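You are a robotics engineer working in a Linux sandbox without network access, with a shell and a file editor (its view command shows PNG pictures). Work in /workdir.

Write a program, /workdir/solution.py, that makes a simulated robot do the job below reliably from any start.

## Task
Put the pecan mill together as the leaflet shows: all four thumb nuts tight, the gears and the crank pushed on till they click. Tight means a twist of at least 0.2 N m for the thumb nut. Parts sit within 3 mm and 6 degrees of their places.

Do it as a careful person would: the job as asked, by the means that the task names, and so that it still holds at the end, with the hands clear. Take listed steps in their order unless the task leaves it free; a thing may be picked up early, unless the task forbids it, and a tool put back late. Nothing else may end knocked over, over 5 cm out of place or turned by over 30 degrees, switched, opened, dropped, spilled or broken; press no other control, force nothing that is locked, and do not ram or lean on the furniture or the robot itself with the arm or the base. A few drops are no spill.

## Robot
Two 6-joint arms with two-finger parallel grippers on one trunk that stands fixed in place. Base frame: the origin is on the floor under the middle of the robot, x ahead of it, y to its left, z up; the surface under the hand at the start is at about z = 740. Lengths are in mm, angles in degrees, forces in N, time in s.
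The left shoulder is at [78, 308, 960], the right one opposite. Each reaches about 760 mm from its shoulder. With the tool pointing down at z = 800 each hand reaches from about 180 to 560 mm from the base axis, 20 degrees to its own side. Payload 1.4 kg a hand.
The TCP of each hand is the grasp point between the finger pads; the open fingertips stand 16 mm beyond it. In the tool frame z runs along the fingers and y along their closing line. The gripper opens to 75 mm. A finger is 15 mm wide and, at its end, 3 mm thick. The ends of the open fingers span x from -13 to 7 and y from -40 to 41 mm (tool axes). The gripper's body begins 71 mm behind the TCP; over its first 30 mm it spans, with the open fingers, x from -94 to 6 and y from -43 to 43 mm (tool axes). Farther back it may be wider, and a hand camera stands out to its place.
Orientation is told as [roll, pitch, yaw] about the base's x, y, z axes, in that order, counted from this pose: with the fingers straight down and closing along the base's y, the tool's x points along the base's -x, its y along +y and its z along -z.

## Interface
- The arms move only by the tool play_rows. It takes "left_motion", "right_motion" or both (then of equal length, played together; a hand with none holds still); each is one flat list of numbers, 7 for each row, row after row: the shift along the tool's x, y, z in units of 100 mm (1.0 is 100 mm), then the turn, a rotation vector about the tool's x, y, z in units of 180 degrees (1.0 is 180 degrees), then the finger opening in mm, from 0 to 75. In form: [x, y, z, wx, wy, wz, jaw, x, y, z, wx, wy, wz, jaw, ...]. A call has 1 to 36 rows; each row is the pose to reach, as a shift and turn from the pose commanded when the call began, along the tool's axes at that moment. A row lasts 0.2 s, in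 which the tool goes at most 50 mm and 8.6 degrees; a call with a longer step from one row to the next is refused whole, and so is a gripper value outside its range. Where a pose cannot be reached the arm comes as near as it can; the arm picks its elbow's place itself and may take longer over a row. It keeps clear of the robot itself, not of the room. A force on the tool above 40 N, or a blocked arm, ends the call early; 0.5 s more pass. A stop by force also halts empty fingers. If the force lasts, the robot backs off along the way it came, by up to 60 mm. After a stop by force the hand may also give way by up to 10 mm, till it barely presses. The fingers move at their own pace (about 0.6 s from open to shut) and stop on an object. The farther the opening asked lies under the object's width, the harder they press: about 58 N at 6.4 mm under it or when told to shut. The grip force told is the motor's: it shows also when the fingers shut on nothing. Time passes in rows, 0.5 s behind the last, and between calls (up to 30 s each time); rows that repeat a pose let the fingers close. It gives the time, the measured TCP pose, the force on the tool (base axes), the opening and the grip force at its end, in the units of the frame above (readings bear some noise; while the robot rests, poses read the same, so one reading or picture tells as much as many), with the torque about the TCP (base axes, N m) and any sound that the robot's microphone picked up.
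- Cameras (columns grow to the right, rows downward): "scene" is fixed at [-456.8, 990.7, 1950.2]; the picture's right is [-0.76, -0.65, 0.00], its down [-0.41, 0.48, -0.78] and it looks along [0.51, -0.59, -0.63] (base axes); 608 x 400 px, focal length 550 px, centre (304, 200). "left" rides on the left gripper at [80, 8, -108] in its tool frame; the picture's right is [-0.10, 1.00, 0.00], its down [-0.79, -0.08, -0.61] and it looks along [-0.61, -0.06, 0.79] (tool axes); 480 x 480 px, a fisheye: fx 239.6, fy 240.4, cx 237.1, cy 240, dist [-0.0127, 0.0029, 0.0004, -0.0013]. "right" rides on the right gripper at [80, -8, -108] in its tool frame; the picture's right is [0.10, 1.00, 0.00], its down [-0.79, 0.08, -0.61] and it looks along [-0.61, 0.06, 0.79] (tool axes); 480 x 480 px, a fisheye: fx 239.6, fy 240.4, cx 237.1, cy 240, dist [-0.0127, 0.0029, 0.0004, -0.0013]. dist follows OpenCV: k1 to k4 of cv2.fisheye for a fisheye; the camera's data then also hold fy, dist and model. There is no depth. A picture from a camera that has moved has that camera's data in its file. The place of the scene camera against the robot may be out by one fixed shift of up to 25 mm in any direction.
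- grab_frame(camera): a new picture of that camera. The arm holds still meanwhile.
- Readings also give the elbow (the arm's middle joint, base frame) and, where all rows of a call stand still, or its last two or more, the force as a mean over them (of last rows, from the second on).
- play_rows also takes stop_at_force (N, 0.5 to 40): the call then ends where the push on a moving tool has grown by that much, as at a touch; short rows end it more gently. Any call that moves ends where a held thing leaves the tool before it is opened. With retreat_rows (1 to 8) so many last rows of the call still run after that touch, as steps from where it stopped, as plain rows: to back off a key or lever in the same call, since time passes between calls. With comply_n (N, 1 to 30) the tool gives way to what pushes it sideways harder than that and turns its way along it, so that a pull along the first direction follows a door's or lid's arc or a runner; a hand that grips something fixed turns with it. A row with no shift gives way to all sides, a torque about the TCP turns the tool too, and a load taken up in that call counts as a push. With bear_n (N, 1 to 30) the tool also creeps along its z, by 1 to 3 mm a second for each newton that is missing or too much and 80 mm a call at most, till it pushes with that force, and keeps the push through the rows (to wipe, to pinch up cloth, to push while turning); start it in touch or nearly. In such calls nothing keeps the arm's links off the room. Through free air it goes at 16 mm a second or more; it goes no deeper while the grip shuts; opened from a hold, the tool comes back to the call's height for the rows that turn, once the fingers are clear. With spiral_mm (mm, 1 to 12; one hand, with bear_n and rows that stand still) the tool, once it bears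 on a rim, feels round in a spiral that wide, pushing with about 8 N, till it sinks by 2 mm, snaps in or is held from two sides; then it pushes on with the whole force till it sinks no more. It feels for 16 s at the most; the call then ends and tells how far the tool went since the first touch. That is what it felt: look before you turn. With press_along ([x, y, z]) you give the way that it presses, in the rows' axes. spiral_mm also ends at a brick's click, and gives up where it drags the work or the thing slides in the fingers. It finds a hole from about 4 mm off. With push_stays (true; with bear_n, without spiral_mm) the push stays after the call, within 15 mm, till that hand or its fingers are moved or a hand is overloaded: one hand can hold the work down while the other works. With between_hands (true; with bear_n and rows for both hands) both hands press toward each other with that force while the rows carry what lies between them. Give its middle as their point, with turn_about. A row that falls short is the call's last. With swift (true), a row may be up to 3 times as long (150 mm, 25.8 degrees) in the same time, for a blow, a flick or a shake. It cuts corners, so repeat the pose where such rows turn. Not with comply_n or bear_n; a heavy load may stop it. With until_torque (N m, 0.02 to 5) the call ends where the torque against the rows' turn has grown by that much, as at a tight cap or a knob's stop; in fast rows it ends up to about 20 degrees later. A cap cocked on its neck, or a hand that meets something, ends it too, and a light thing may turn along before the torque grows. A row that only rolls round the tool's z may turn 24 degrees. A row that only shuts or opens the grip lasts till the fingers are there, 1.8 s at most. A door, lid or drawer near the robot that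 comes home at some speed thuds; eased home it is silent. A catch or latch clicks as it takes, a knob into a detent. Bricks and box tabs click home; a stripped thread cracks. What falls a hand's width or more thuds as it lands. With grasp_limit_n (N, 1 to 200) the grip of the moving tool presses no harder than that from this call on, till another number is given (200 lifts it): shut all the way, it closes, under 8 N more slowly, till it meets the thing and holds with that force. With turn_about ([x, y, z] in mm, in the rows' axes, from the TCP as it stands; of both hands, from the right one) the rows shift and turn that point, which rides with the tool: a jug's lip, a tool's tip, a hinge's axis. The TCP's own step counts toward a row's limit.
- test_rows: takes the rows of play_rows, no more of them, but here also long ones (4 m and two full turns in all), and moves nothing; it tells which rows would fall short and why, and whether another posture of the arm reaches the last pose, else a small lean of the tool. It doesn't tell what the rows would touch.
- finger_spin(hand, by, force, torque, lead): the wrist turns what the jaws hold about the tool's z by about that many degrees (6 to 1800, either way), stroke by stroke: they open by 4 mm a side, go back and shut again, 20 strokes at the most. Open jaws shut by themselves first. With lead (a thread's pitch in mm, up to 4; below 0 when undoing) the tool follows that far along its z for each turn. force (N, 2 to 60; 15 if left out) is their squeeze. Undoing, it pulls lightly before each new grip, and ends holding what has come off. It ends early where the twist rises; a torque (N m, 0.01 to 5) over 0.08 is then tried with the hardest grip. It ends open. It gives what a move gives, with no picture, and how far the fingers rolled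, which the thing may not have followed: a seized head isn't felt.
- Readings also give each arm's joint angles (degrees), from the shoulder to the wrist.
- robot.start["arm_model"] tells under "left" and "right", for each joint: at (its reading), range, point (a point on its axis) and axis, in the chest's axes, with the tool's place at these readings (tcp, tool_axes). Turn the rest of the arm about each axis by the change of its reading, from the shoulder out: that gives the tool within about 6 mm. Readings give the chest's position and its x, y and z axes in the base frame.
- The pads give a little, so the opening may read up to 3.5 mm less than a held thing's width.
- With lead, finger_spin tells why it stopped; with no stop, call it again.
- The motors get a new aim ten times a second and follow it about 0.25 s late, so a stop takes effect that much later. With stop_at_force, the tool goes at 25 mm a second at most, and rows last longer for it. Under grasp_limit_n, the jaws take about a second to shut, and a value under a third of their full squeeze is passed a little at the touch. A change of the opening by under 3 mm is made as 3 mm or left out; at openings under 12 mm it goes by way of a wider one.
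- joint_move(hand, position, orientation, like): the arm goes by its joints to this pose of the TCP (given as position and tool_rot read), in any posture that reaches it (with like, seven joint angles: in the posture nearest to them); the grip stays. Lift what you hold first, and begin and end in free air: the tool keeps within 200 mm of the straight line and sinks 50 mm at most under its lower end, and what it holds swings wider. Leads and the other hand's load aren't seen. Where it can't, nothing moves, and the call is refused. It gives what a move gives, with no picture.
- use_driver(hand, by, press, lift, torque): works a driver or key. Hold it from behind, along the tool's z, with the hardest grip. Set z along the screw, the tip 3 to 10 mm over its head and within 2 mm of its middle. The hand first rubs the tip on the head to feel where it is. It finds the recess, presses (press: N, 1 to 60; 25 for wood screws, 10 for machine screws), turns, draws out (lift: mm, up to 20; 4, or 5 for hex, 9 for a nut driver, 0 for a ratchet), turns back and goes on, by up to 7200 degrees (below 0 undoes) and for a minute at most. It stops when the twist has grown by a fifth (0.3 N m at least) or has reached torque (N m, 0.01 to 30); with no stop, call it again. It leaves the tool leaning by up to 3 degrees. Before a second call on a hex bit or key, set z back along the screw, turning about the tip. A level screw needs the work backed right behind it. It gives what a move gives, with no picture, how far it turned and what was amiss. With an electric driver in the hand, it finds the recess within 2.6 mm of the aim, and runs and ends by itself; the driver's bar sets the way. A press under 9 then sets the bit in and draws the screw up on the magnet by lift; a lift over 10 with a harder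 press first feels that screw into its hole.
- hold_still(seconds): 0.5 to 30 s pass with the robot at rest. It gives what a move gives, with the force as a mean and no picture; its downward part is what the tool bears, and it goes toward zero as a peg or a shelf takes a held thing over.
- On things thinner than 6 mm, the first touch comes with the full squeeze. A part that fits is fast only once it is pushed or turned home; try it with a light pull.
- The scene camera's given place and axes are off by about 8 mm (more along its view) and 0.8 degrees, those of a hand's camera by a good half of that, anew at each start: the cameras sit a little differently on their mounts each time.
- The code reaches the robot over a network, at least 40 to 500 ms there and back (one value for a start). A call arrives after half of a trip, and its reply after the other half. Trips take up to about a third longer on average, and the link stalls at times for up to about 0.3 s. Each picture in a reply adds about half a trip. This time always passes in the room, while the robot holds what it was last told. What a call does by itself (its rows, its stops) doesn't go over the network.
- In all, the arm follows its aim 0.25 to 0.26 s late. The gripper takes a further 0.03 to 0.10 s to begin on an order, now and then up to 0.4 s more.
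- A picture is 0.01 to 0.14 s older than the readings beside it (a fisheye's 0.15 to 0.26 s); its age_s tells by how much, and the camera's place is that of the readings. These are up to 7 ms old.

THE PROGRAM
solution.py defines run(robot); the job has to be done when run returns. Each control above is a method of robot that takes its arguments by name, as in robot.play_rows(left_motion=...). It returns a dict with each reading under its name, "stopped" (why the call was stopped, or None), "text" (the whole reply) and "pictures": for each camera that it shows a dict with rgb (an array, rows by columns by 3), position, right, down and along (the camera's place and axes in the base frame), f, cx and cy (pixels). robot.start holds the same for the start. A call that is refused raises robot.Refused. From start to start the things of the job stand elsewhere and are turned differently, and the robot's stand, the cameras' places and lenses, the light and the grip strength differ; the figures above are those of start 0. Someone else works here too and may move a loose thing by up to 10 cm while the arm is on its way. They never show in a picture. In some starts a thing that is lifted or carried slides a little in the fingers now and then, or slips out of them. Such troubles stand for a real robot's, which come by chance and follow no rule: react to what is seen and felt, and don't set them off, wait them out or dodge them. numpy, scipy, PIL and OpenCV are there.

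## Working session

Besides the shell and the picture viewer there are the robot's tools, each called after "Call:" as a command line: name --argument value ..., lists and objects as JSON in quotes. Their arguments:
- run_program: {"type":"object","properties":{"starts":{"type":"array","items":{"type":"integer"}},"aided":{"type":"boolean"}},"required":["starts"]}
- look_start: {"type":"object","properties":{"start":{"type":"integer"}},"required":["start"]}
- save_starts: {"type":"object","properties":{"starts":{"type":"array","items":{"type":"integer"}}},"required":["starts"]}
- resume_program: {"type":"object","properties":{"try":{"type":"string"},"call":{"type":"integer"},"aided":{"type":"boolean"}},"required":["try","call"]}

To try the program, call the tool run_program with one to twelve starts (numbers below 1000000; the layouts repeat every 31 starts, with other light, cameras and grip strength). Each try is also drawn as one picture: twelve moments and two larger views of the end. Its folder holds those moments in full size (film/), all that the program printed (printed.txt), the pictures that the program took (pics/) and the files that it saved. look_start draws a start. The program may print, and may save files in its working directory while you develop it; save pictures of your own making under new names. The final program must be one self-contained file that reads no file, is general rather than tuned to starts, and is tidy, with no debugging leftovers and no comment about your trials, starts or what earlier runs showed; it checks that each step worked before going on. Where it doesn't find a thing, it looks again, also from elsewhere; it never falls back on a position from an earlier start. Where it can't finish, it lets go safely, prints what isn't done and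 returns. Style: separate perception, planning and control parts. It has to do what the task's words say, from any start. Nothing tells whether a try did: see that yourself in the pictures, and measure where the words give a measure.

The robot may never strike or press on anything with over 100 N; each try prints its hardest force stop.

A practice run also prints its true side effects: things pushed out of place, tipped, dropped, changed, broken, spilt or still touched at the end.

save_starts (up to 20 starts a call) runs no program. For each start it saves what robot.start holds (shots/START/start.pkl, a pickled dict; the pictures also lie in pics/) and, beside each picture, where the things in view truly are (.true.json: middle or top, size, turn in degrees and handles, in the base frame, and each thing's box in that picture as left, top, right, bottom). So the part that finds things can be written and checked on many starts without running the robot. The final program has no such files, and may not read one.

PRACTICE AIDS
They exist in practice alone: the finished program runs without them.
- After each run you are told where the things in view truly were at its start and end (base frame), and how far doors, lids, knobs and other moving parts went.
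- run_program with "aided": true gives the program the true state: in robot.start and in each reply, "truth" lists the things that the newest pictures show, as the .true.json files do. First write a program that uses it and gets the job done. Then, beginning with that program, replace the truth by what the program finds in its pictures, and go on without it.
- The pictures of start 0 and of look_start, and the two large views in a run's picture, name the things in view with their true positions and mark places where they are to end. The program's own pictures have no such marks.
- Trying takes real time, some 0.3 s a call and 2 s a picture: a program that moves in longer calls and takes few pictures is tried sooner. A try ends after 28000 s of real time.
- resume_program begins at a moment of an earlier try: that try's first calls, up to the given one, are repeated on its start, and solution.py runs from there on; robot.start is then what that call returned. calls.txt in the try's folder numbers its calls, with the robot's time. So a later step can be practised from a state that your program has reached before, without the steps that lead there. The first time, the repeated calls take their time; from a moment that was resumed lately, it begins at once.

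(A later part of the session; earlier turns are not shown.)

View /workdir/v/a.jpg

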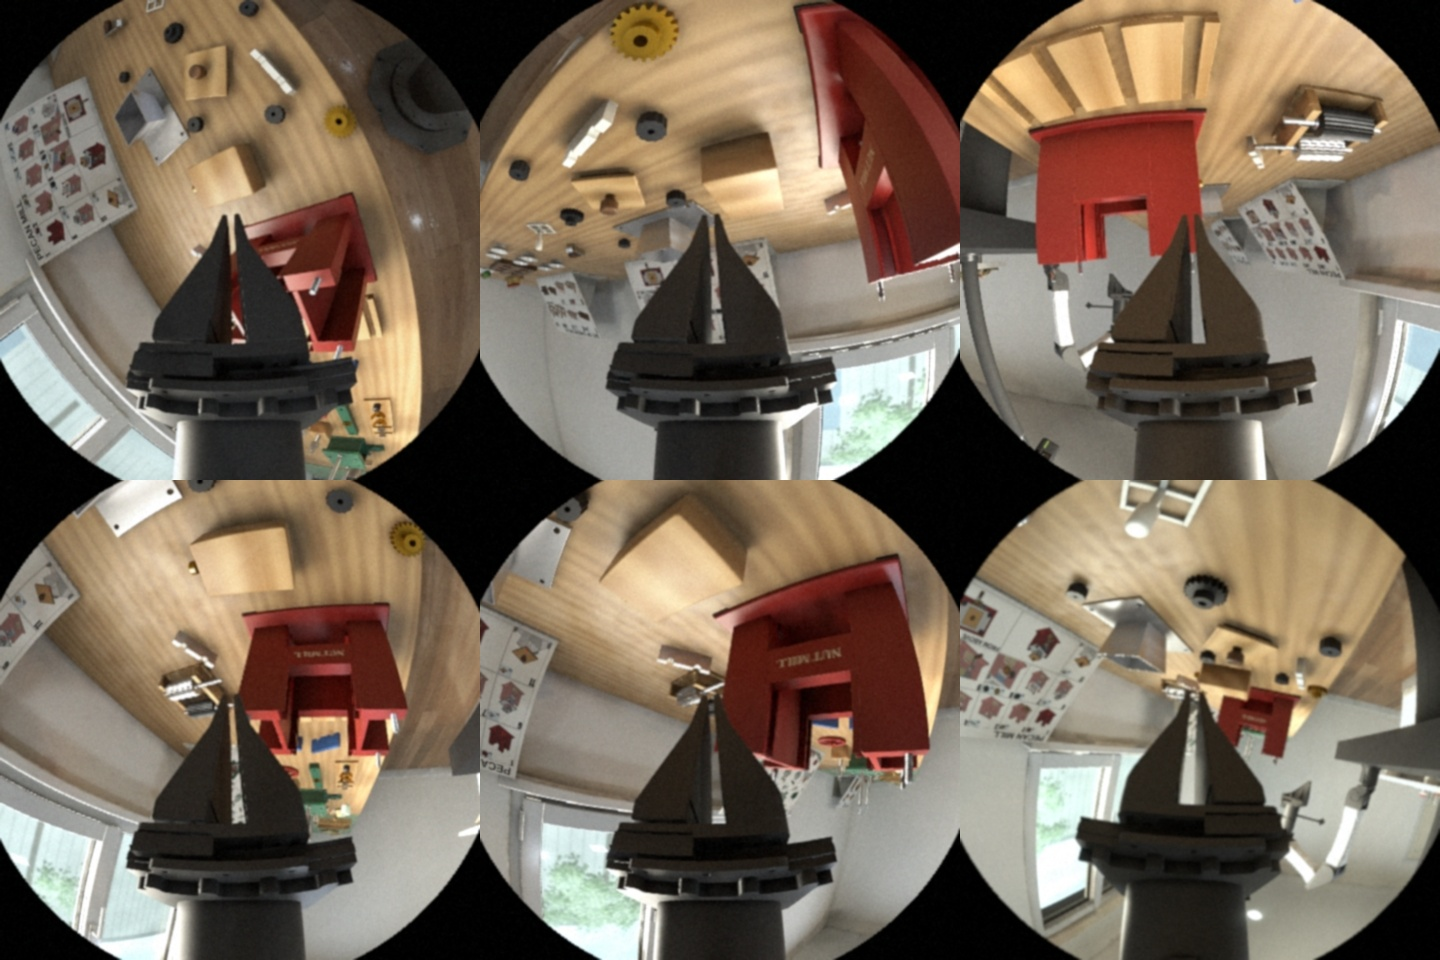

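```bash
cd /workdir; ls; ls runs | tail -14; wc -l src/*; cat dev/tl.sh
```

```text
__pycache__
data
dev
loc.py
mk.sh
mont.py
pics
runs
shots
solution.py
src
src_038
src_040
src_041
src_043
src_044
start0
tab.py
tab2.py
v
043_start153
043_start154
044_start155
044_start156
044_start157
044_start158
044_start159
044_start160
044_start161
044_start162
044_start163
044_start164
044_start165
044_start166
    14 src/00_head.py
    88 src/10_geometry.py
   117 src/20_shapes.py
   107 src/25_parts.py
   230 src/30_vision.py
   198 src/40_arms.py
    71 src/42_bench.py
   207 src/43_finder.py
   105 src/44_sights.py
   192 src/45_kit.py
   102 src/48_bench.py
   152 src/50_planning.py
   348 src/52_transfer.py
   139 src/54_millplan.py
   260 src/60_control.py
   182 src/62_shop.py
   275 src/64_handling.py
   450 src/66_fitting.py
    84 src/70_job.py
  3321 total
#!/bin/bash
# tl.sh run from to  : log lines between times, without the dull ones
awk -v a=$2 -v b=$3 '$1>=a && $1<=b' /workdir/runs/$1/log.txt | grep -v -E "^\s*[0-9]+\s+(${4:-stroke|in|drag|out}) " | cut -c1-${5:-170}
```

```bash
cd /workdir; cat src/64_handling* src/70_job*
```

```text
# ---------------------------------------------------------------- control: picking up, laying down, handing over

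EMPTY = 0.6  # fingers that shut farther hold nothing
SURE = 0.78  # the match at which a part counts as seen where it is expected


def has_hold(hand, width):
    return max(EMPTY, width - 5.5) < hand.width < width + 3.5


def check_hold(hand, view):
    """Measures how a part sits in the fingers. True if it has slid in them; trouble if there is no telling how."""
    hold = hand.hold
    if hand.width < EMPTY:
        raise Trouble(f"the {hold.kind.name} is no longer in the {hand.name} hand")
    tool, match, slid = sight_held(view, hold.kind, hold.taken, hold.doubt, [0.75, *hold.matches][-1])
    log("  held", round(match, 2), "SLID" * slid, pose_step(inv(hold.taken) @ tool), "w", hand.width)  #D
    if slid or match < 0.5: note(view, f"held {match:.2f}", (hold.kind.shape, inv(tool @ hand.arm.mount), [view.hand]))  #D
    hold.matches.append(match)
    unlike = match < max(0.24, 0.55 * max(hold.matches)) * 0.75 ** hold.part.put_back
    may_lean = slid and hold.kind.small and len(hold.matches) > 1 and hold.part.put_back < 3
    hold.lost = unlike or may_lean or not has_hold(hand, hold.grip.width)
    if hold.lost:
        raise Trouble(f"the {hold.kind.name} sits askew in the {hand.name} hand")
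    hold.grip = hold.grip._replace(tool=tool)
    if slid:
        hold.taken, hold.doubt = tool, 2.0
    return slid


def close_in(shop, pick, doubt, sure, screens=()):
    """Brings the open fingers up to a part, looking twice on the way. Gives the pose at which they are to shut."""
    hand, part, planned = shop.hand(pick.arm), pick.part, pick.part.place
    relative = inv(planned) @ pick.place @ pick.grip.tool
    approach, things = -55 * (planned @ relative)[:3, 2], shop.bench.things(part) + list(screens)
    shop.go(hand, shift(*approach) @ planned @ relative, pick.jaw)
    for last in (False, True):
        view = hand.look()
        seen, match = sight_part(view, part.kind, part.place, things, doubt + shop.calibration.doubt(view, part.place))
        log("  see", part.kind.name, round(match, 2), pose_step(inv(part.place) @ seen))  #D
        if match < (0.8 * sure if last else sure):
            raise PartAstray(part)
        part.place = grounded(part.kind, seen)
        if part in shop.bench.loose and gap(planned, seen)[0] > 12:
            raise Trouble(f"the {part.kind.name} lies a little elsewhere")
        if not last:
            hand.glide(shift(*0.27 * approach) @ seen @ relative, pace=8)
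    return seen @ relative


def feel_down(shop, pick, tool, relative):
    """Lowers the open fingers round a small part till they touch it or the bench, and gives the pose at which they are to shut.

    A picture tells in which direction the part lies, and the touch how far off. The touch may shift the part.
    """
    hand, kind, place, jaw = shop.hand(pick.arm), pick.part.kind, tool @ inv(relative), pick.grip.width + 10
    room, ray = headroom(kind, tool @ inv(pick.grip.tool), tool, jaw), unit((place - hand.tool @ hand.arm.mount)[:3, 3])
    if room is None:
        return tool
    hand.arrive(shift(z=8 - room) @ tool, -4 * Z, 1.5)
    hand.glide(shift(z=-5 - room) @ tool, pace=1.5, force=-1.2 * Z, jaw=jaw)
    higher = (hand.tool - tool)[2, 3] + room + 0.5
    log("  touch", room, round(higher, 1), (hand.tool - tool)[:2, 3], ray)  #D
    place = shift(*higher * ray[:2] * ray[2] / (ray[2] ** 2 + 0.12), higher) @ place
    hand.glide(shift(z=7) @ hand.tool, pace=3)
    seen, match = sight_part(hand.look(), kind, place, shop.bench.things(pick.part), bench_doubt(place, 4, 0.4, 2, 1))
    log("  see again", round(match, 2), (seen - place)[:3, 3])  #D
    tool = (seen if match > 0.7 else place) @ relative
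    hand.arrive(tool, -5 * Z, 1.2)
    return tool


def seize(hand, pick, tool):
    """Shuts the fingers on a part if they have come round it. Gives by how much they miss their pose."""
    if gap(hand.tool, tool)[0] > 2.5:
        hand.glide(tool, pace=3)
    if gap(hand.tool, tool)[0] > 2.5 and not pick.part.kind.small:
        hand.arrive(tool, 8 * tool[:3, 2], 1.5)
    if np.all(abs(pose_step(inv(tool) @ hand.tool)[:3]) < (5, 7, 9)):
        there = hand.tool
        hand.grip(0)
        for _ in range(2):
            if hand.width > pick.grip.width + 3.5:  # the fingertips have met something wider beyond the spot
                log("  too wide", hand.width, pose_step(inv(tool) @ there))  #D
                hand.grip(pick.jaw)
                hand.glide(there @ shift(z=-4), pace=2)
                there, tool = hand.tool, tool @ shift(z=-2)
                hand.grip(0)
        log("  shut", pose_step(inv(tool) @ there), "w", hand.width)  #D
        if has_hold(hand, pick.grip.width):
            return pose_step(inv(tool) @ there)
    log("  missed", pose_step(inv(tool) @ hand.tool))  #D
    hand.grip(pick.jaw)
    hand.withdraw(55)
    raise Trouble(f"the fingers have missed the {pick.part.kind.name}")


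def take(shop, pick):
    """Picks a part up from the bench."""
    log("take", pick.part.kind.name, pick.part.place[:3, 3].round(), pick.arm.side, "cost", round(pick.cost, 1), "jaw", pick.jaw, "z", (pick.place @ pick.grip.tool)[:3, 2])  #D
    hand, part = shop.call(pick.arm), pick.part
    relative, doubted = inv(part.place) @ pick.place @ pick.grip.tool, sum(gap(tool, part.place)[0] < 70 for tool in part.tried)
    part.tried.append(pick.place @ pick.grip.tool)
    tool = close_in(shop, pick, part.doubt, SURE * 0.85 ** min(doubted, 2))
    if part.kind.small:
        tool = feel_down(shop, pick, tool, relative)
    hand.hold = Hold(hand.arm, part, pick.grip, seize(hand, pick, tool))
    shop.bench.loose.remove(part)
    shop.bench.handled.add(part.kind)
    hand.glide(shift(z=40) @ hand.arm.tool(hand.goal), pace=6)
    check_hold(hand, hand.look())
    part.tried.pop()
    return hand


def let_go(hand, slack=SEAT_SLACK + 2):
    """Opens the fingers where they are, without a jerk."""
    width, hand.hold = max(hand.hold.grip.width, hand.width), None
    hand.relax()
    hand.grip(min(OPEN, width + slack))


def lay_down(shop, hand, place):
    log("lay", hand.hold.kind.name, place[:3, 3].round())  #D
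    hold = hand.hold
    shop.go(hand, shift(z=40) @ place @ hold.grip.tool)
    if check_hold(hand, hand.look()):
        raise Trouble(f"the {hold.kind.name} has slid in the fingers")
    hand.glide(shift(z=4) @ place @ hold.grip.tool)
    hand.glide(shift(z=-1) @ place @ hold.grip.tool, pace=1.5, force=-1.2 * Z)
    log("  down", pose_step(inv(place) @ hand.tool @ inv(hold.grip.tool)))  #D
    let_go(hand, PICK_SLACK)
    hold.part.place = place
    shop.bench.loose.append(hold.part)
    hand.withdraw(55)


def hand_over(shop, giver, put):
    log("hand over", giver.hold.kind.name, "to grip", put.taker.grip.width)  #D
    shop.go(giver, put.place @ giver.hold.grip.tool)
    if check_hold(giver, giver.look()):
        raise Trouble(f"the {giver.hold.kind.name} has slid in the fingers")
    taker, offered = shop.other(giver), Part(giver.hold.kind, giver.tool @ inv(giver.hold.grip.tool))
    pick = put.taker._replace(part=offered, place=offered.place @ inv(put.place) @ put.taker.place)
    tool = close_in(shop, pick, spread(3, 3, 3, 2, 2, 2), 0.55, [(hand_shape(round(giver.width)), giver.tool)])
    taker.hold = Hold(taker.arm, giver.hold.part, pick.grip, seize(taker, pick, tool))
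    taker.hold.doubt = 2.0
    taker.relax()
    let_go(giver, 8)
    giver.withdraw()
    shop.park(giver)
    check_hold(taker, taker.look())


def holder(shop):
    return next((hand for hand in shop.hands if hand.hold), None)


def set_aside(shop, hand, mill, kept_free):
    """Lays a held part down where it is out of the way."""
    put = plan_aside(shop.arms, shop.bench, [hand.hold], mill, kept_free, -1.0)
    if not put.hold:
        raise Trouble(f"there is no room for the {hand.hold.kind.name}")
    lay_down(shop, hand, put.place)


def put_back(shop, hand):
    """Lays a part down by touch, however it sits in the fingers: where it was if that can be. Then it is looked for."""
    hold, bench = hand.hold, shop.bench
    log("put back", hold.kind.name)  #D
    hold.grip, hold.lost = hold.meant, True
    homes = hold.part.place @ hold.kind.turns
    strains = bench_strains(hand.arm, [hold.grip], homes, bench.obstacles(), least=-3.0)[0]
    home = homes[strains.argmin()]
    if strains.min() == np.inf or not has_hold(hand, hold.grip.width):
        put = plan_aside(shop.arms, bench, [hold], bench.mill, footprint((LANE, bench.mill)), -3.0)
        if not put.hold and strains.min() == np.inf:
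            raise Trouble(f"there is no room for the {hold.kind.name}")
        home = put.place if put.hold else home
    shop.go(hand, shift(z=45) @ home @ hold.grip.tool)
    for height in range(36, -10, -9):
        hand.glide(tool := shift(z=height) @ home @ hold.grip.tool, pace=3)
        if (hand.tool - tool)[2, 3] > 8:
            break
    let_go(hand, PICK_SLACK + 6)
    hand.withdraw(55)
    shop.search([home[:3, 3]])
    for part in bench.loose:
        if part.kind is hold.kind:
            part.put_back = hold.part.put_back + 1


def move_aside(shop, part, mill, kept_free):
    """Moves a loose part out of the way, if a hand can. The mill is to stand at a place."""
    for clutter in (shop.bench.clutter, []):
        holds = any_picks(shop.arms, part, shop.bench.obstacles(part) + clutter)
        put = plan_aside(shop.arms, shop.bench, holds, mill, kept_free) if holds else NO_PUT
        if put.hold:
            set_aside(shop, take(shop, put.hold), mill, kept_free)
            return True
    return False


def regrasp(shop, hand, seat):
    bench = shop.bench
    bench.spurned.append((hand.arm, hand.hold.meant))
    onward = onward_costs(shop.arms, seat, bench)
    for clutter in (bench.clutter, []):
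        put = plan_regrasp(shop.arms, bench, [hand.hold], onward, bench.obstacles() + clutter, -1.0)
        if put.hold:
            return hand_over(shop, hand, put) if put.taker else lay_down(shop, hand, put.place)
    raise Trouble(f"the {seat.kind.name} cannot be taken anew")


def rake_in(shop, part):
    """Draws a part that no hand can take over the bench, with shut fingers on its top. False if that cannot be either."""
    rake = plan_rake(shop.arms, shop.bench, part)
    if rake:
        log("rake", part.kind.name, part.place[:3, 3].round(), rake.arm.side, round(rake.cost, 1), rake.step, "z", rake.tool[:3, 2])  #D
        hand, grip = shop.call(rake.arm), Grip(inv(part.place) @ shift(z=RAKE_HOVER) @ rake.tool, 0, 0)
        above = close_in(shop, Pick(0, rake.arm, grip, part, part.place, 0), part.doubt, SURE)
        hand.arrive(above, -6 * Z, 2)
        tool = shift(z=-RAKE_HOVER) @ above
        hand.glide(tool, pace=2)
        hand.lean(tool, -2.2 * Z)
        hand.glide(shift(*rake.step) @ tool, pace=2, force=-2.2 * Z + unit(rake.step))
        log("  raked", (hand.tool - tool)[:3, 3])  #D
        hand.glide(shift(*rake.step + 30 * Z) @ tool)
        hand.withdraw(30)
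        shop.bench.loose.remove(part)
        shop.search([part.place[:3, 3] + 0.7 * rake.step])
    return bool(rake)


def make_way(shop, seat):
    """Does something about a part that no hand can bring to its seat."""
    bench = shop.bench
    parts = [part for part in bench.loose if part.kind is seat.kind]
    if seat_costs(shop.arms, seat, bench.mill, bench.obstacles(*bench.loose))[:, seat.kind.handy | (seat.kind is CRANK)].min() == np.inf:
        raise OutOfReach(f"no hand reaches the {seat.kind.name}'s place")
    blocker = find_blocker(shop.arms, bench, seat)
    near = [(Shape([barrel(110, (0, 1))]), upright(part.place)) for part in parts]
    kept_free = np.any([footprint(thing) for thing in near + [(LANE, bench.mill)]], axis=0)
    part = parts[shop.chance.integers(len(parts))]
    if blocker and move_aside(shop, blocker, bench.mill, kept_free):
        return
    if any_picks(shop.arms, part, bench.obstacles(part)):
        raise OutOfReach(f"no hand can bring the {seat.kind.name} to its place")
    if not rake_in(shop, part):
        raise PartAstray(part)


def fetch(shop, seat):
    """Gets a part into a hand with a grip that can seat it. Gives the hand, and the part's place in the mill's axes."""
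    bench, regrasps = shop.bench, 0
    for _ in range(12):
        hand = holder(shop)
        if hand and hand.hold.kind is not seat.kind:
            set_aside(shop, hand, bench.mill, footprint((LANE, bench.mill)))
        elif hand:
            stop = best_stop(hand.hold, seat, bench)
            if stop is not None:
                return hand, stop
            if (regrasps := regrasps + 1) > 3:
                break
            regrasp(shop, hand, seat)
        elif not any(part.kind is seat.kind for part in bench.loose):
            shop.search([])
            if not any(part.kind is seat.kind for part in bench.loose):
                raise Trouble(f"the {seat.kind.name} is not to be found")
        elif pick := plan_fetch(shop.arms, bench, seat):
            take(shop, pick)
        else:
            make_way(shop, seat)
    raise OutOfReach(f"no good grip on the {seat.kind.name} is to be had")
# ---------------------------------------------------------------- the job

def recover(shop, troubles):
    """Brings the hands and what is known of the bench in order again after a step has gone wrong in some ways."""
    spots, bench, trouble = [], shop.bench, troubles[-1]
    if isinstance(trouble, PartAstray):
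        bench.loose = [part for part in bench.loose if part is not trouble.part]
        spots.append(trouble.part.place[:3, 3])
    for hand in shop.hands:
        if hand.hold and hand.width < EMPTY:
            spots.append(hand.tool[:3, 3])
            hand.hold = None
        if not hand.hold and abs(hand.goal - PARK).max() > 5:
            if hand.jaw == 0:
                hand.grip(hand.width + 12)
            hand.withdraw(30)
    if isinstance(trouble, MillAstray):
        ways = shop.locate_mill([]).place @ SPINS[::12]  # seated parts hide what tells its front from its back
        bench.mill = ways[gap(bench.mill, ways)[1].argmin()]
    hand = holder(shop)
    if hand and (hand.hold.lost or not has_hold(hand, hand.hold.grip.width) or len(troubles) % 3 == 0):
        put_back(shop, hand)
    elif spots and shop.lacking():
        shop.search(spots)
    if isinstance(trouble, OutOfReach) or isinstance(trouble, Awkward) and sum(isinstance(t, Awkward) for t in troubles) % 2 == 0:
        bench.shunned.append(bench.mill)
        stand_mill(shop)


def attempt(shop, step, *arguments):
    """Does a step, and tries again when it goes wrong."""
    troubles = []
    for hand in shop.hands:
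        hand.bumps.clear()
    while len(troubles) < 12:
        try:
            if troubles and shop.bench:
                recover(shop, troubles)
            return step(shop, *arguments)
        except Trouble as trouble:
            troubles.append(trouble)
            print(f"Trying again: {trouble}.")
            log("TROUBLE", trouble, trace=True)  #D
    raise troubles[-1]


def steps():
    """The job's steps in the leaflet's order, each with what it is called."""
    yield "finding the parts", Shop.survey
    yield "standing the frame within reach", stand_mill
    for seat in LEAFLET:
        yield f"putting the {seat.kind.name} in", put_in, BOX_START if seat is BOX_SEAT else seat
        if seat is BOX_SEAT:
            yield "sliding the catch box home", slide_box_home
        if seat in NUT_SEATS:
            yield "tightening the thumb nut", screw_down, seat


def clear_away(shop):
    """Lays down what is still held, and takes the hands out of the way."""
    if holder(shop):
        put_back(shop, holder(shop))
    for hand in shop.hands:
        shop.park(hand)


def run(robot):
    shop, left = Shop(robot), list(steps())
    shop, left = dev_begin(robot, shop, left)  #D
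    try:
        while left:
            dev_step(shop, left)  #D
            if dev_attempt(shop, left): continue  #D
            attempt(shop, *left[0][1:])
            left.pop(0)
    except Trouble as trouble:
        print(f"Giving up: {trouble}. Not done: {'; '.join(step[0] for step in left)}.")
    try:
        attempt(shop, clear_away)
    except Trouble as trouble:
        print(f"The hands are not clear: {trouble}.")
    if not left:
        print("The mill is put together.")
    dev_end(shop)  #D
```

```bash
cd /workdir; cat src/45_kit* src/48_bench*
```

```text
# ---------------------------------------------------------------- planning: how parts are held and where they go

Grip = namedtuple("Grip", "tool width cost")
Rest = namedtuple("Rest", "place period")  # a part's place over a spot of the bench, and the turn that leaves it alike
SPINS = np.array([spin(Z, a) for a in range(0, 360, 15)])
FINGER_PADS = ((-3, 0, 0), (-1, 0, 8))


def carried(poses, balls):
    """The balls at each of the poses."""
    centres = balls[:, :3] @ poses[..., :3, :3].swapaxes(-1, -2) + poses[..., None, :3, 3]
    return np.concatenate([centres, np.broadcast_to(balls[:, 3:], centres.shape[:-1] + (1,))], axis=-1)


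def pinches(spot, closing, width, pads=FINGER_PADS, cost=0.0, either_way=False):
    """Grips with the pads on a spot of a part, closing along an axis, the fingers coming from all round it."""
    y = unit(closing)
    x = unit(np.cross(y, Z if abs(y[2]) < 0.9 else X))
    base = pose(spot, np.c_[x, y, np.cross(x, y)])
    return [Grip(base @ spin(Z, flip) @ spin(Y, angle) @ shift(*np.negative(pad)), width, cost + pad[2] / 16)
            for flip in ((0, 180) if either_way else (0,)) for angle in range(0, 360, 10) for pad in pads]


class Kind:
    """A kind of part: its shape, the turns that leave it alike, the ways that it can lie, and the grips that it allows."""

    def __init__(self, name, pieces, turns, rests, grips, pass_mark, weight, pitch=2.0, lift=0.3, skew_limit=12, margin=0.3, tips=()):
        self.name, self.shape, self.turns, self.rests = name, Shape(pieces, pitch), np.array(turns), rests
        self.tumbles = [self._tipped(unit(down)) for down in tips]  # the ways that it may lie after a fall
        self.pass_mark, self.weight, self.lift, self.skew_limit = pass_mark, weight, lift, skew_limit
        self.small = self.shape.radius < 30  # too small for a picture to tell its distance and its lean
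        skin = Shape(pieces, 7.0).outline(1e4 * unit((1, 2, 3)))[0]
        self.balls = np.c_[skin, np.full(len(skin), 1.5)]
        self.grips = [grip for grip in grips if self._clears(grip, margin)]
        lying = carried(rests[0].place @ np.array([g.tool for g in self.grips]), hand_balls(40))
        self.handy = (lying[..., 2] - lying[..., 3]).min(axis=1) > 1.5  # the grips that the bench top leaves room for

    def _tipped(self, down):
        place = pose(rotation=Rotation.align_vectors([-Z, X], [down, np.cross(down, (1, 2, 3))], (1e6, 1))[0].as_matrix())
        place = place @ shift(*-self.shape.centre)
        return Rest(shift(z=-apply(place, self.shape.corners)[:, 2].min()) @ place, 360 if any(down[:2]) else self.rests[0].period)

    def _clears(self, grip, margin):
        """True if the open fingers come to a grip without touching the part."""
        ways = (carried(grip.tool @ shift(z=-back), hand_balls(grip.width + 6)) for back in (0, 7, 14, 21, 28, 36))
        return all(np.min(self.shape.depth(balls[:, :3]) - balls[:, 3]) > margin for balls in ways)


@lru_cache(maxsize=None)
def hand_balls(jaw):
    """Balls (x, y, z, radius; tool axes) that fill the fingers, the gripper's body and its camera."""
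    balls = []
    sections = np.array(FINGER[::-1])
    for z in (14, 11, 7, 3, -1, -5, -10, -15, -21, -28, -36, -46, -58):
        back, front, thick = [np.interp(z, sections[:, 0], sections[:, k]) for k in (1, 2, 3)]
        for x in np.linspace(back + thick / 2, front - thick / 2, 5):
            balls += [(x, side * (jaw + thick) / 2, z, thick / 2) for side in SIGNS]
    balls += [(x, y, -82, 17) for x in (-82, -56, -30, -5) for y in (-32, -11, 11, 32)]
    balls += [(-44, 0, z, 38) for z in (-110, -135, -166)] + [(x, 0, -110, 13) for x in (5, 20, 35, 50, 65)]
    return np.array(balls + [(80, y, -108, 22) for y in (-8, 8)])


def bearing_kind(paint, height, notched_on_top):
    grips = [g for x, cost in ((0, 0), (-8, 0.3), (8, 0.3), (-32, 2), (32, 2))
             for g in pinches((x, 0, height - 7), Y, 10, ((-3, 0, 8),), cost)]
    grips += [g for x in (-32, 32) for g in pinches((x, 0, height / 2), Z, height, ((0, 0, 12),), 2, True)]
    rests = [Rest(shift(), 180), Rest(shift(y=height / 2, z=5) @ LEVEL, 360)]
    return Kind(f"{paint} bearing", bearing_pieces(paint, height, notched_on_top), SPINS[::12], rests, grips, 0.76, 0.2,
                lift=3, skew_limit=48, tips=(X,))


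def roller_kind(name, paint, crank_end):
    ends = [Grip(pose((dx, 0, 23.5), np.diag([-1, 1, -1])) @ spin(Z, flip), 65, 0) for flip in (0, 180) for dx in (-3, 0, 3)]
    return Kind(name, roller_pieces(paint, crank_end), [spin(Y, a) for a in range(0, 360, 6)],
                [Rest(shift(z=z), 360) for z in (29, 18)], ends + pinches((0, 0, 0), X, 36, ((-3, 0, 2),), 1), 0.63, 3.0, lift=4)


def hopper_kind():
    wall = pinches((0, -35.5, 48), (0, 0.984, 0.179), 3.2, ((-3, 0, 2),), either_way=True)
    grips = wall + [g._replace(tool=spin(Z, 90) @ g.tool) for g in wall]
    grips += [g for x, y in ((0, -44), (-79, 0)) for g in pinches((x, y, PLATE / 2), Z, PLATE, ((0, 0, 6),), 6, True)
              if g.tool[:2, 2] @ unit((x, y)) < -0.9]
    return Kind("hopper", hopper_pieces(), SPINS[::12], [Rest(shift(), 180)], grips, 0.7, 3.4, pitch=3,
                tips=(Z, (0, -4, 1), (-17, 0, 15)))


def box_kind():
    spots = [((i * 33.9, y, 34), X, cost) for i in SIGNS for y, cost in ((-22, 0), (38, 0.5))]
    spots += [((i * 17, y, 35), Y, cost) for i in SIGNS for y, cost in ((-39.4, 0.5), (56.4, 1))]
    grips = [g for spot, closing, cost in spots for g in pinches(spot, closing, 3.2, ((-3, 0, 3),), cost, True)]
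    return Kind("catch box", box_pieces(), SPINS[:1], [Rest(shift(), 360)], grips, 0.64, 0.8, pitch=3, margin=2.5, tips=(X, -X, Y))


def pushed_box_kind():
    """The catch box with, for grips, the poses in which open fingers touch its front on both sides of the knob, or shut ones the knob."""
    both = [(g, -41, 47) for a in (-25, 0, 25) for g in pinches((0, 0, 18), turn(Y, a) @ X, 36, ((0, 0, 15),), abs(a) / 80, True)]
    shut = [(g, -58.3, 31) for a in range(0, 180, 30) for g in pinches((0, 0, 19), turn(Y, a) @ X, -4, ((0, 0, 15),), 1.2, True)]
    shut += [(g._replace(tool=spin(X, a) @ g.tool), -58.3, 31) for a in (20, 30)
             for g in pinches((0, 0, 19), Y, -4, ((0, 0, 15),), 1.2, True) if g.tool[2, 2] < -0.7]
    pushes = []
    for grip, front, height in both + shut:
        if grip.tool[1, 2] > 0.3 and grip.tool[2, 2] < 0:
            balls = carried(grip.tool, hand_balls(grip.width + 6))
            reach = (balls[:, 1] + balls[:, 3])[balls[:, 2] < height].max()
            pushes.append(Grip(shift(y=front - 0.5 - reach) @ grip.tool, grip.width, grip.cost - 15 / 16))
    return Kind("catch box", box_pieces(), SPINS[:1], [Rest(shift(), 360)], pushes, 0.64, 0.0, pitch=3)


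def head_on(grip, degrees=31):
    """True for a grip on a hub that can push hard along the hub's axis."""
    return grip.tool[2, 2] < -np.cos(np.radians(degrees)) and np.hypot(*grip.tool[:2, 3]) < 12


def gear_kind(paint, weight):
    grips = [g for g in pinches((0, 0, 16), Y, 20, ((-1, 0, 9), (0, 0, 11), (0, 0, 13))) if head_on(g)]
    grips += [g for g in pinches((0, 0, 4.5), Y, 42, ((0, 0, 10),), 2) if g.tool[2, 2] > 0.1]
    return Kind(f"{paint} gear", gear_pieces(paint), SPINS, [Rest(shift(), 0)], grips, 0.72, weight, tips=(Y, (0, 18, 17), Z))


def crank_kind():
    rests = [Rest(shift(y=30, z=12.3) @ spin(X, 2.8) @ spin(Y, 85 * i) @ shift(z=-20), 360) for i in SIGNS] + [Rest(shift(y=30), 360)]
    grips = [g._replace(cost=g.cost + 2 + 2 * g.tool[2, 2]) for a in range(0, 180, 45) for z in (13, 15)
             for g in pinches((0, 0, z), turn(Z, a) @ Y, 21, ((0, 0, 10),), (z - 13) / 4, True) if head_on(g, 95)]
    grips += pinches((0, -31, 2.5), Z, 4, ((0, 0, 10),), 1, True)
    return Kind("crank", crank_pieces(), SPINS[:1], rests, grips, 0.76, 0.8, margin=1.5)


def frame_kind():
    webs = [g for i in SIGNS for y in (-20, -10, 0, 10, 20) for z in (112, 124, 137)
            for g in pinches((47 * i, y, z), X, 6, ((-3, 0, 0),), (abs(y) + z - 112) / 40, True)]
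    walls = [g for x, y in STUDS for z in (115, 135) for g in pinches((x, y, z), Y, 18, ((-3, 0, 0),), 1.5, True)]
    return Kind("mill frame", frame_pieces(), SPINS[:1], [Rest(shift(), 360)], webs + walls, 0.5, 25.0, pitch=4)


def knob_grips(height, width):
    return [g for a in (0, 30, 60) for g in pinches((0, 0, height), turn(Z, a) @ Y, width)]


def guard_kind():
    grips = knob_grips(37, 13.6) + [g for g in pinches((0, 21, 2), Z, 4, ((0, 0, 9),), 2, True) if g.tool[1, 2] < -0.6]
    return Kind("finger guard", guard_pieces(), SPINS[::6], [Rest(shift(), 90)], grips, 0.76, 0.3, tips=((0, 9, 4),))


def lid_kind():
    grips = knob_grips(31, 24) + [g for g in pinches((0, 34, 10.7), Z, 4.5, ((0, 0, 9),), 2, True) if g.tool[1, 2] < -0.6]
    return Kind("hopper lid", lid_pieces(), SPINS[::6], [Rest(shift(), 90)], grips, 0.76, 0.3, tips=((0, 31, 39),))


def nut_kind():
    grips = pinches((0, 0, 11), Y, 26, ((0, 0, 7), (0, 0, 10)))
    grips += [g for g in pinches((0, 0, 11), Y, 26, ((0, 0, 12),), 1) if g.tool[2, 2] > 0.5]
    return Kind("thumb nut", nut_pieces(), SPINS, [Rest(shift(), 0)], grips, 0.97, 0.1, tips=((0, 7, -10), Y, Z))


MILL, BOX, HOPPER, CRANK = frame_kind(), box_kind(), hopper_kind(), crank_kind()
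WHITE, BLUE = bearing_kind("white", 25, True), bearing_kind("blue", 34.5, False)
BLACK_ROLLER, SILVER_ROLLER = roller_kind("black roller", "black", False), roller_kind("silver roller", "silver", True)
ROLLERS = BLACK_ROLLER, SILVER_ROLLER
BLACK_GEAR, BRASS_GEAR = gear_kind("black", 0.3), gear_kind("brass", 1.0)
GUARD, LID, NUT = guard_kind(), lid_kind(), nut_kind()
KIT = {BLUE: 2, BRASS_GEAR: 1, BLACK_GEAR: 1, HOPPER: 1, LID: 1, BLACK_ROLLER: 1, SILVER_ROLLER: 1, CRANK: 1, GUARD: 1, NUT: 4,
       BOX: 1, WHITE: 2}  # those that are easiest to tell come first
PLAY = {BOX: 8.0, WHITE: 7.0, BLUE: 7.0, HOPPER: 6.0, NUT: 4.5, BLACK_GEAR: 9.0, BRASS_GEAR: 9.0, CRANK: 9.0}  # mm short, yet in


class Seat:
    """A part's place in the mill's axes, the way that it comes from (up to where it is free), how far short of its
    place it stops before it is screwed or pressed home, the grips that serve, and by how much it must come from above."""

    def __init__(self, kind, place, lead, short=0.0, serves=lambda grip: True, rise=0.0):
        self.kind, self.place, self.out, self.lead = kind, place, unit(lead), np.linalg.norm(lead) - short
        self.hover = (self.lead + 12) * self.out + rise * Z  # where the hand takes aim
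        self.serves, self.serving = serves, np.array([serves(grip) for grip in kind.grips])
        self.play = PLAY.get(kind, 3.5)
        self.twist = 9.0 if kind in (BLACK_GEAR, BRASS_GEAR) else 1.5  # degrees, to and fro, where it catches
        self.stops = shift(*short * self.out) @ place @ (SPINS if kind is CRANK else kind.turns)


BOX_START = Seat(BOX, shift(0, -66, 7.5), -52 * Y, rise=16)
BOX_SEAT = Seat(BOX, shift(0, -22.3, 8), -47 * Y)
BOX_PUSH = Seat(pushed_box_kind(), BOX_SEAT.place, -52 * Y)
WHITE_SEATS = [Seat(WHITE, shift(0, y, SILL), 68 * Z) for y in (SLOT_Y, -SLOT_Y)]
ROLLER_SEATS = [Seat(kind, shift(x, 0, AXLE_Z), 45 * Z) for kind, x in zip(ROLLERS, (-AXLE_X, AXLE_X))]
BLUE_SEATS = [Seat(BLUE, shift(0, y, AXLE_Z), 43 * Z) for y in (SLOT_Y, -SLOT_Y)]
HOPPER_SEAT = Seat(HOPPER, shift(z=TOP), 28 * Z)
NUT_SEATS = [Seat(NUT, shift(x, y, TOP + PLATE + 1), 24 * Z, 7) for x, y in STUDS]
PRESS_SEATS = [Seat(BLACK_GEAR, shift(-AXLE_X, -55, AXLE_Z) @ LEVEL, -26 * Y, 3, head_on),
               Seat(BRASS_GEAR, shift(AXLE_X, -55, AXLE_Z) @ LEVEL, -43 * Y, 3, head_on),
               Seat(CRANK, shift(AXLE_X, -75, AXLE_Z) @ LEVEL, -24 * Y, 3, lambda grip: head_on(grip, 75))]
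GUARD_SEAT = Seat(GUARD, shift(z=157), 61 * Z)
LID_SEAT = Seat(LID, shift(z=202), 20 * Z)
LEAFLET = [BOX_SEAT, *WHITE_SEATS, *ROLLER_SEATS, *BLUE_SEATS, HOPPER_SEAT, *NUT_SEATS, *PRESS_SEATS, GUARD_SEAT, LID_SEAT]
# ---------------------------------------------------------------- planning: what is known of the bench

CELLS = bench_grid(CELL)[:, :, 0, :2]


def cell_of(points):
    index = np.round((points[..., :2] - CELLS[0, 0]) / CELL).astype(int)
    return tuple(np.clip(index[..., k], 0, CELLS.shape[k] - 1) for k in (0, 1))


def footprint(*things):
    """The cells within the convex outline of shapes at their places."""
    rows, columns = cell_of(np.vstack([apply(place, shape.corners) for shape, place in things]))
    return cv2.fillConvexPoly(np.zeros(CELLS.shape[:2], np.uint8), cv2.convexHull(np.int32(np.c_[columns, rows])), 1) > 0


def opened(cells, size):
    return cv2.morphologyEx(np.uint8(cells), cv2.MORPH_OPEN, np.ones((size, size))) > 0


class Clutter:
    """Whatever else stands on the bench, as an obstacle. Wide things are taken to rise away from the robot."""

    def __init__(self, covered):
        height = np.float32(opened(covered, 9))[::2, ::2]
        for row in range(1, len(height)):
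            height[row] *= min(1, row) * np.minimum(height[row - 1] + 4 * CELL, 270)
        levels = np.arange(1, 330, 2 * CELL)
        self.distance = np.float16(2 * CELL * distance_transform_edt(height[..., None] < levels) - CELL)
        self.corners = np.array([[*CELLS[0, 0], TABLE], [*CELLS[-1, -1], TABLE + 270]])

    def depth(self, points):
        rows, columns = cell_of(points)
        levels = np.clip(np.round((points[:, 2] - TABLE) / (2 * CELL)).astype(int), 0, self.distance.shape[2] - 1)
        return self.distance[rows // 2, columns // 2, levels]


def grounded(kind, place):
    """A measured place of a part, raised if it has the part sunk in the bench."""
    return shift(z=max(0.0, TABLE - apply(place, kind.shape.corners)[:, 2].min())) @ place


class Part:
    def __init__(self, kind, place, tried=()):
        self.kind, self.place = kind, grounded(kind, place)
        self.tried = tried  # tool poses at which a part of its kind has not been taken well
        self.put_back = 0  # how often it has been laid down again for want of a sure hold

    @property
    def doubt(self):
        return bench_doubt(self.place, 6, self.kind.lift, 4)


class Bench:
    """The mill's place, the places of its seated parts in its axes, the loose parts, and what else takes up room."""

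    def __init__(self, mill):
        self.mill, self.seated, self.turned, self.loose, self.cradles = mill, {}, {}, [], []
        self.fixed, self.shunned = [], []  # parts that cannot be moved aside, and places of the mill that have not served
        self.spurned, self.handled = [], set()  # arms and grips that have not served, and kinds that may have fallen
        self.tried = defaultdict(list)
        self.covered, self.top, self.clutter = np.zeros(CELLS.shape[:2], bool), np.zeros(CELLS.shape[:2], bool), []

    def add(self, kind, place):
        self.loose.append(Part(kind, place, self.tried[kind]))
        if kind in ROLLERS and place[2, 3] > TABLE + 23.5:
            self.cradles.append((CRADLE, flat_pose(*place[:2, 3], heading(place[:3, 1]) - 90, place[2, 3])))
            self.match_rollers()

    def match_rollers(self):
        """Rollers that share a cradle point the same way, which the silver one's long shaft shows best."""
        pair = [part for kind in ROLLERS for part in self.loose if part.kind is kind and part.place[2, 3] > TABLE + 23.5]
        if len(pair) == 2 and pair[0].place[:3, 1] @ pair[1].place[:3, 1] < -0.9:
            pair[0].place = pair[0].place @ spin(Z, 180)

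    def lacking(self, *held):
        """How many parts of each kind are not accounted for."""
        known = [thing.kind for thing in [*self.loose, *self.seated, *held]]
        return {kind: count - known.count(kind) for kind, count in KIT.items() if count > known.count(kind)}

    def things(self, *without):
        """Shapes with their places, but for some loose parts or seats."""
        return ([(FRAME, self.mill)] + self.cradles
                + [(seat.kind.shape, self.mill @ place) for seat, place in self.seated.items() if seat not in without]
                + [(part.kind.shape, part.place) for part in self.loose if part not in without])

    def obstacles(self, *without):
        return [(ROBOT, np.eye(4))] + self.things(*without)

    def chart(self, bare):
        """Takes note of the cells that do not look bare. Between and behind the known things there surely is bench."""
        things = self.things()
        self.top |= footprint(*things, *[(shape, shift(150, 100 * i) @ place) for shape, place in things for i in SIGNS])
        self.covered = opened(~bare, 2)
        self.clutter = [(Clutter(self.covered & ~footprint(*things)), np.eye(4))]

    def room(self, without=(), kept_free=False):
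        """For each cell the distance to the nearest thing; the bench is taken to end just beyond its sure part."""
        taken = self.covered | kept_free | (distance_transform_edt(~self.top) > 12 / CELL)
        for thing in self.things(*without):
            taken |= footprint(thing)
        return CELL * distance_transform_edt(~taken)
```

```bash
cd /workdir; dev/tl.sh 044_start159 0 9999 | grep -n -E "crank|missed|shut|TROUBLE|too wide|TRUE" | tail -70
```

```text
366: 2797   see crank 0.84 [0.0 1.2 0.7 -2.3 -0.4 -0.5]
367: 2808   missed [-11.4 -0.8 -2.2 -0.1 -1.6 -0.3]
368: 2812 TROUBLE the fingers have missed the crank @put_in>fetch>take>seize
369: 2814 take crank [386.0 -187.0 751.0] -1 cost 3.0 jaw 18 z [-0.0 0.1 -1.0]
371: 2838   see crank 1.22 [0.4 1.2 -6.9 -1.5 -0.4 -0.1]
372: 2840   see crank 1.19 [-0.3 0.4 -1.3 -0.3 -0.2 0.3]
373: 2844   shut [-0.3 -0.2 1.2 -0.1 0.1 0.1] w 4.2
375: 2846 lay crank [417.0 -171.0 751.0]
378: 2862 take crank [417.0 -171.0 751.0] 1 cost 3.9 jaw 35 z [0.6 -0.2 -0.8]
379: 2881   see crank 0.9 [-1.2 -0.7 1.5 2.0 0.6 -0.2]
380: 2884   see crank 0.9 [-0.9 1.1 -0.4 -0.1 0.3 -0.3]
381: 2895   missed [-12.2 -5.9 -4.3 1.1 -1.1 -0.9]
382: 2899 TROUBLE the fingers have missed the crank @put_in>fetch>take>seize
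383: 2901 take crank [416.0 -170.0 751.0] 1 cost 7.7 jaw 35 z [0.7 -0.2 -0.7]
384: 2908   see crank 0.87 [0.0 -3.7 -1.8 -1.6 0.1 -0.4]
385: 2910   see crank 0.91 [-0.6 2.3 -1.7 -0.8 0.2 -0.1]
386: 2922   missed [-8.1 -4.5 -2.3 0.8 -0.7 -0.6]
387: 2926 TROUBLE the fingers have missed the crank @put_in>fetch>take>seize
388: 2928 take crank [419.0 -172.0 751.0] 1 cost 11.6 jaw 35 z [0.7 -0.2 -0.7]
389: 2932   see crank 0.95 [0.2 -1.1 -6.5 -3.1 0.5 -0.4]
390: 2934   see crank 0.96 [-0.7 -0.1 -2.2 -1.2 0.5 -0.1]
391: 2946   missed [-8.9 -2.4 -2.2 0.3 -1.0 -0.4]
392: 2950 TROUBLE the fingers have missed the crank @put_in>fetch>take>seize
393: 2952 take crank [426.0 -176.0 750.0] 1 cost 8.4 jaw 35 z [0.5 -0.2 -0.8]
394: 2955   see crank 0.81 [1.4 -1.5 -3.7 -5.7 -0.8 -0.9]
395: 2958   see crank 0.76 [-0.1 -0.4 0.8 -0.9 -0.4 -0.2]
396: 2969   missed [-13.2 -3.3 -5.5 0.8 -1.4 -0.4]
397: 2973 TROUBLE the fingers have missed the crank @put_in>fetch>take>seize
398: 2975 take crank [428.0 -179.0 751.0] 1 cost 8.0 jaw 35 z [0.5 -0.2 -0.8]
399: 2978   see crank 0.79 [0.4 0.4 -1.7 0.0 -0.1 -0.1]
400: 2981   see crank 0.79 [-0.1 0.1 1.4 1.0 -0.4 -0.0]
401: 2992   missed [-13.5 -3.3 -5.6 0.5 -1.5 -0.6]
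402: 2996 TROUBLE the fingers have missed the crank @put_in>fetch>take>seize
403: 2998 take crank [429.0 -179.0 752.0] 1 cost 11.9 jaw 35 z [0.5 -0.2 -0.8]
404: 3001   see crank 0.94 [-0.1 0.9 -3.0 0.8 0.2 0.2]
405: 3003   see crank 0.86 [-0.5 -0.6 -1.0 -0.1 0.1 -0.2]
406: 3015   missed [-13.0 -3.5 -4.6 0.3 -1.2 -0.5]
407: 3019 TROUBLE the fingers have missed the crank @put_in>fetch>take>seize
408: 3021 take crank [432.0 -181.0 751.0] 1 cost 16.2 jaw 35 z [0.5 -0.2 -0.8]
409: 3024   see crank 0.94 [0.4 -0.3 -3.6 -1.9 -0.1 -0.3]
410: 3026   see crank 0.86 [-0.6 -0.8 -0.0 -0.5 -0.0 -0.0]
411: 3038   missed [-15.5 -3.5 -6.4 1.0 -1.6 -0.5]
412: 3042 TROUBLE the fingers have missed the crank @put_in>fetch>take>seize
413: 3044 take crank [435.0 -183.0 752.0] 1 cost 20.2 jaw 35 z [0.5 -0.2 -0.8]
414: 3047   see crank 0.93 [0.2 0.3 -3.1 -1.5 -0.1 -0.1]
415: 3049   see crank 0.89 [-0.5 -0.9 -0.2 -0.6 -0.1 -0.1]
416: 3061   missed [-10.9 -1.4 -1.9 -0.0 -1.1 -0.2]
417: 3065 TROUBLE the fingers have missed the crank @put_in>fetch>take>seize
418: 3067 take crank [437.0 -186.0 752.0] 1 cost 20.3 jaw 35 z [0.5 -0.3 -0.8]
419: 3070   see crank 0.86 [0.6 -0.0 -2.3 -2.5 -0.4 -0.4]
420: 3073   see crank 0.82 [-0.1 0.2 0.8 0.6 -0.3 -0.0]
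421: 3084   missed [-10.1 -2.1 -2.3 0.7 -0.9 0.0]
422: 3088 TROUBLE the fingers have missed the crank @put_in>fetch>take>seize
423: 3090 take crank [439.0 -186.0 752.0] 1 cost 24.1 jaw 35 z [0.5 -0.3 -0.8]
424: 3093   see crank 0.84 [0.5 -0.2 -2.4 -0.9 -0.2 -0.3]
425: 3096   see crank 0.84 [-0.6 0.1 1.6 0.7 -0.2 -0.0]
426: 3107   missed [-11.2 -1.9 -5.1 0.5 -1.2 -0.1]
427: 3111 TROUBLE the fingers have missed the crank @put_in>fetch>take>seize
428: 3113 take crank [439.0 -187.0 753.0] 1 cost 28.0 jaw 35 z [0.5 -0.3 -0.8]
429: 3116   see crank 0.83 [0.3 -1.2 -3.3 -1.9 -0.1 -0.4]
430: 3119   see crank 0.82 [-0.7 0.5 1.4 0.2 -0.1 0.2]
431: 3130   missed [-14.4 0.2 -5.0 -0.1 -1.4 -0.3]
432: 3134 TROUBLE the fingers have missed the crank @put_in>fetch>take>seize
433: 3134 FAILED putting the crank in the fingers have missed the crank
438: 3156   shut [1.0 -1.0 0.9 0.0 -0.1 -0.1] w 12.6
445: 3180   mouth [0.9 -0.6 241.2] [TRUE [[0.0 -4.0 240.0] -88 2 [957.0 1004.0]]]
447: 3201   confirm finger guard 1.08 [0.9 -1.7 -1.2 -1.1 -1.6 0.0] [TRUE [[-0.1 -1.0 177.0] -89 0 [895.0 940.0]]]
452: 3216   shut [1.2 -0.8 -0.5 0.0 0.2 -0.1] w 22.4
459: 3231   mouth [1.5 0.5 242.8] [TRUE [[1.9 0.1 241.0] -89 1 [962.0 999.0]]]
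461: 3242   confirm hopper lid 1.18 [1.4 0.3 -1.8 0.6 0.2 0.4] [TRUE [[-0.1 -0.0 221.0] -89 0 [943.0 979.0]]]
```

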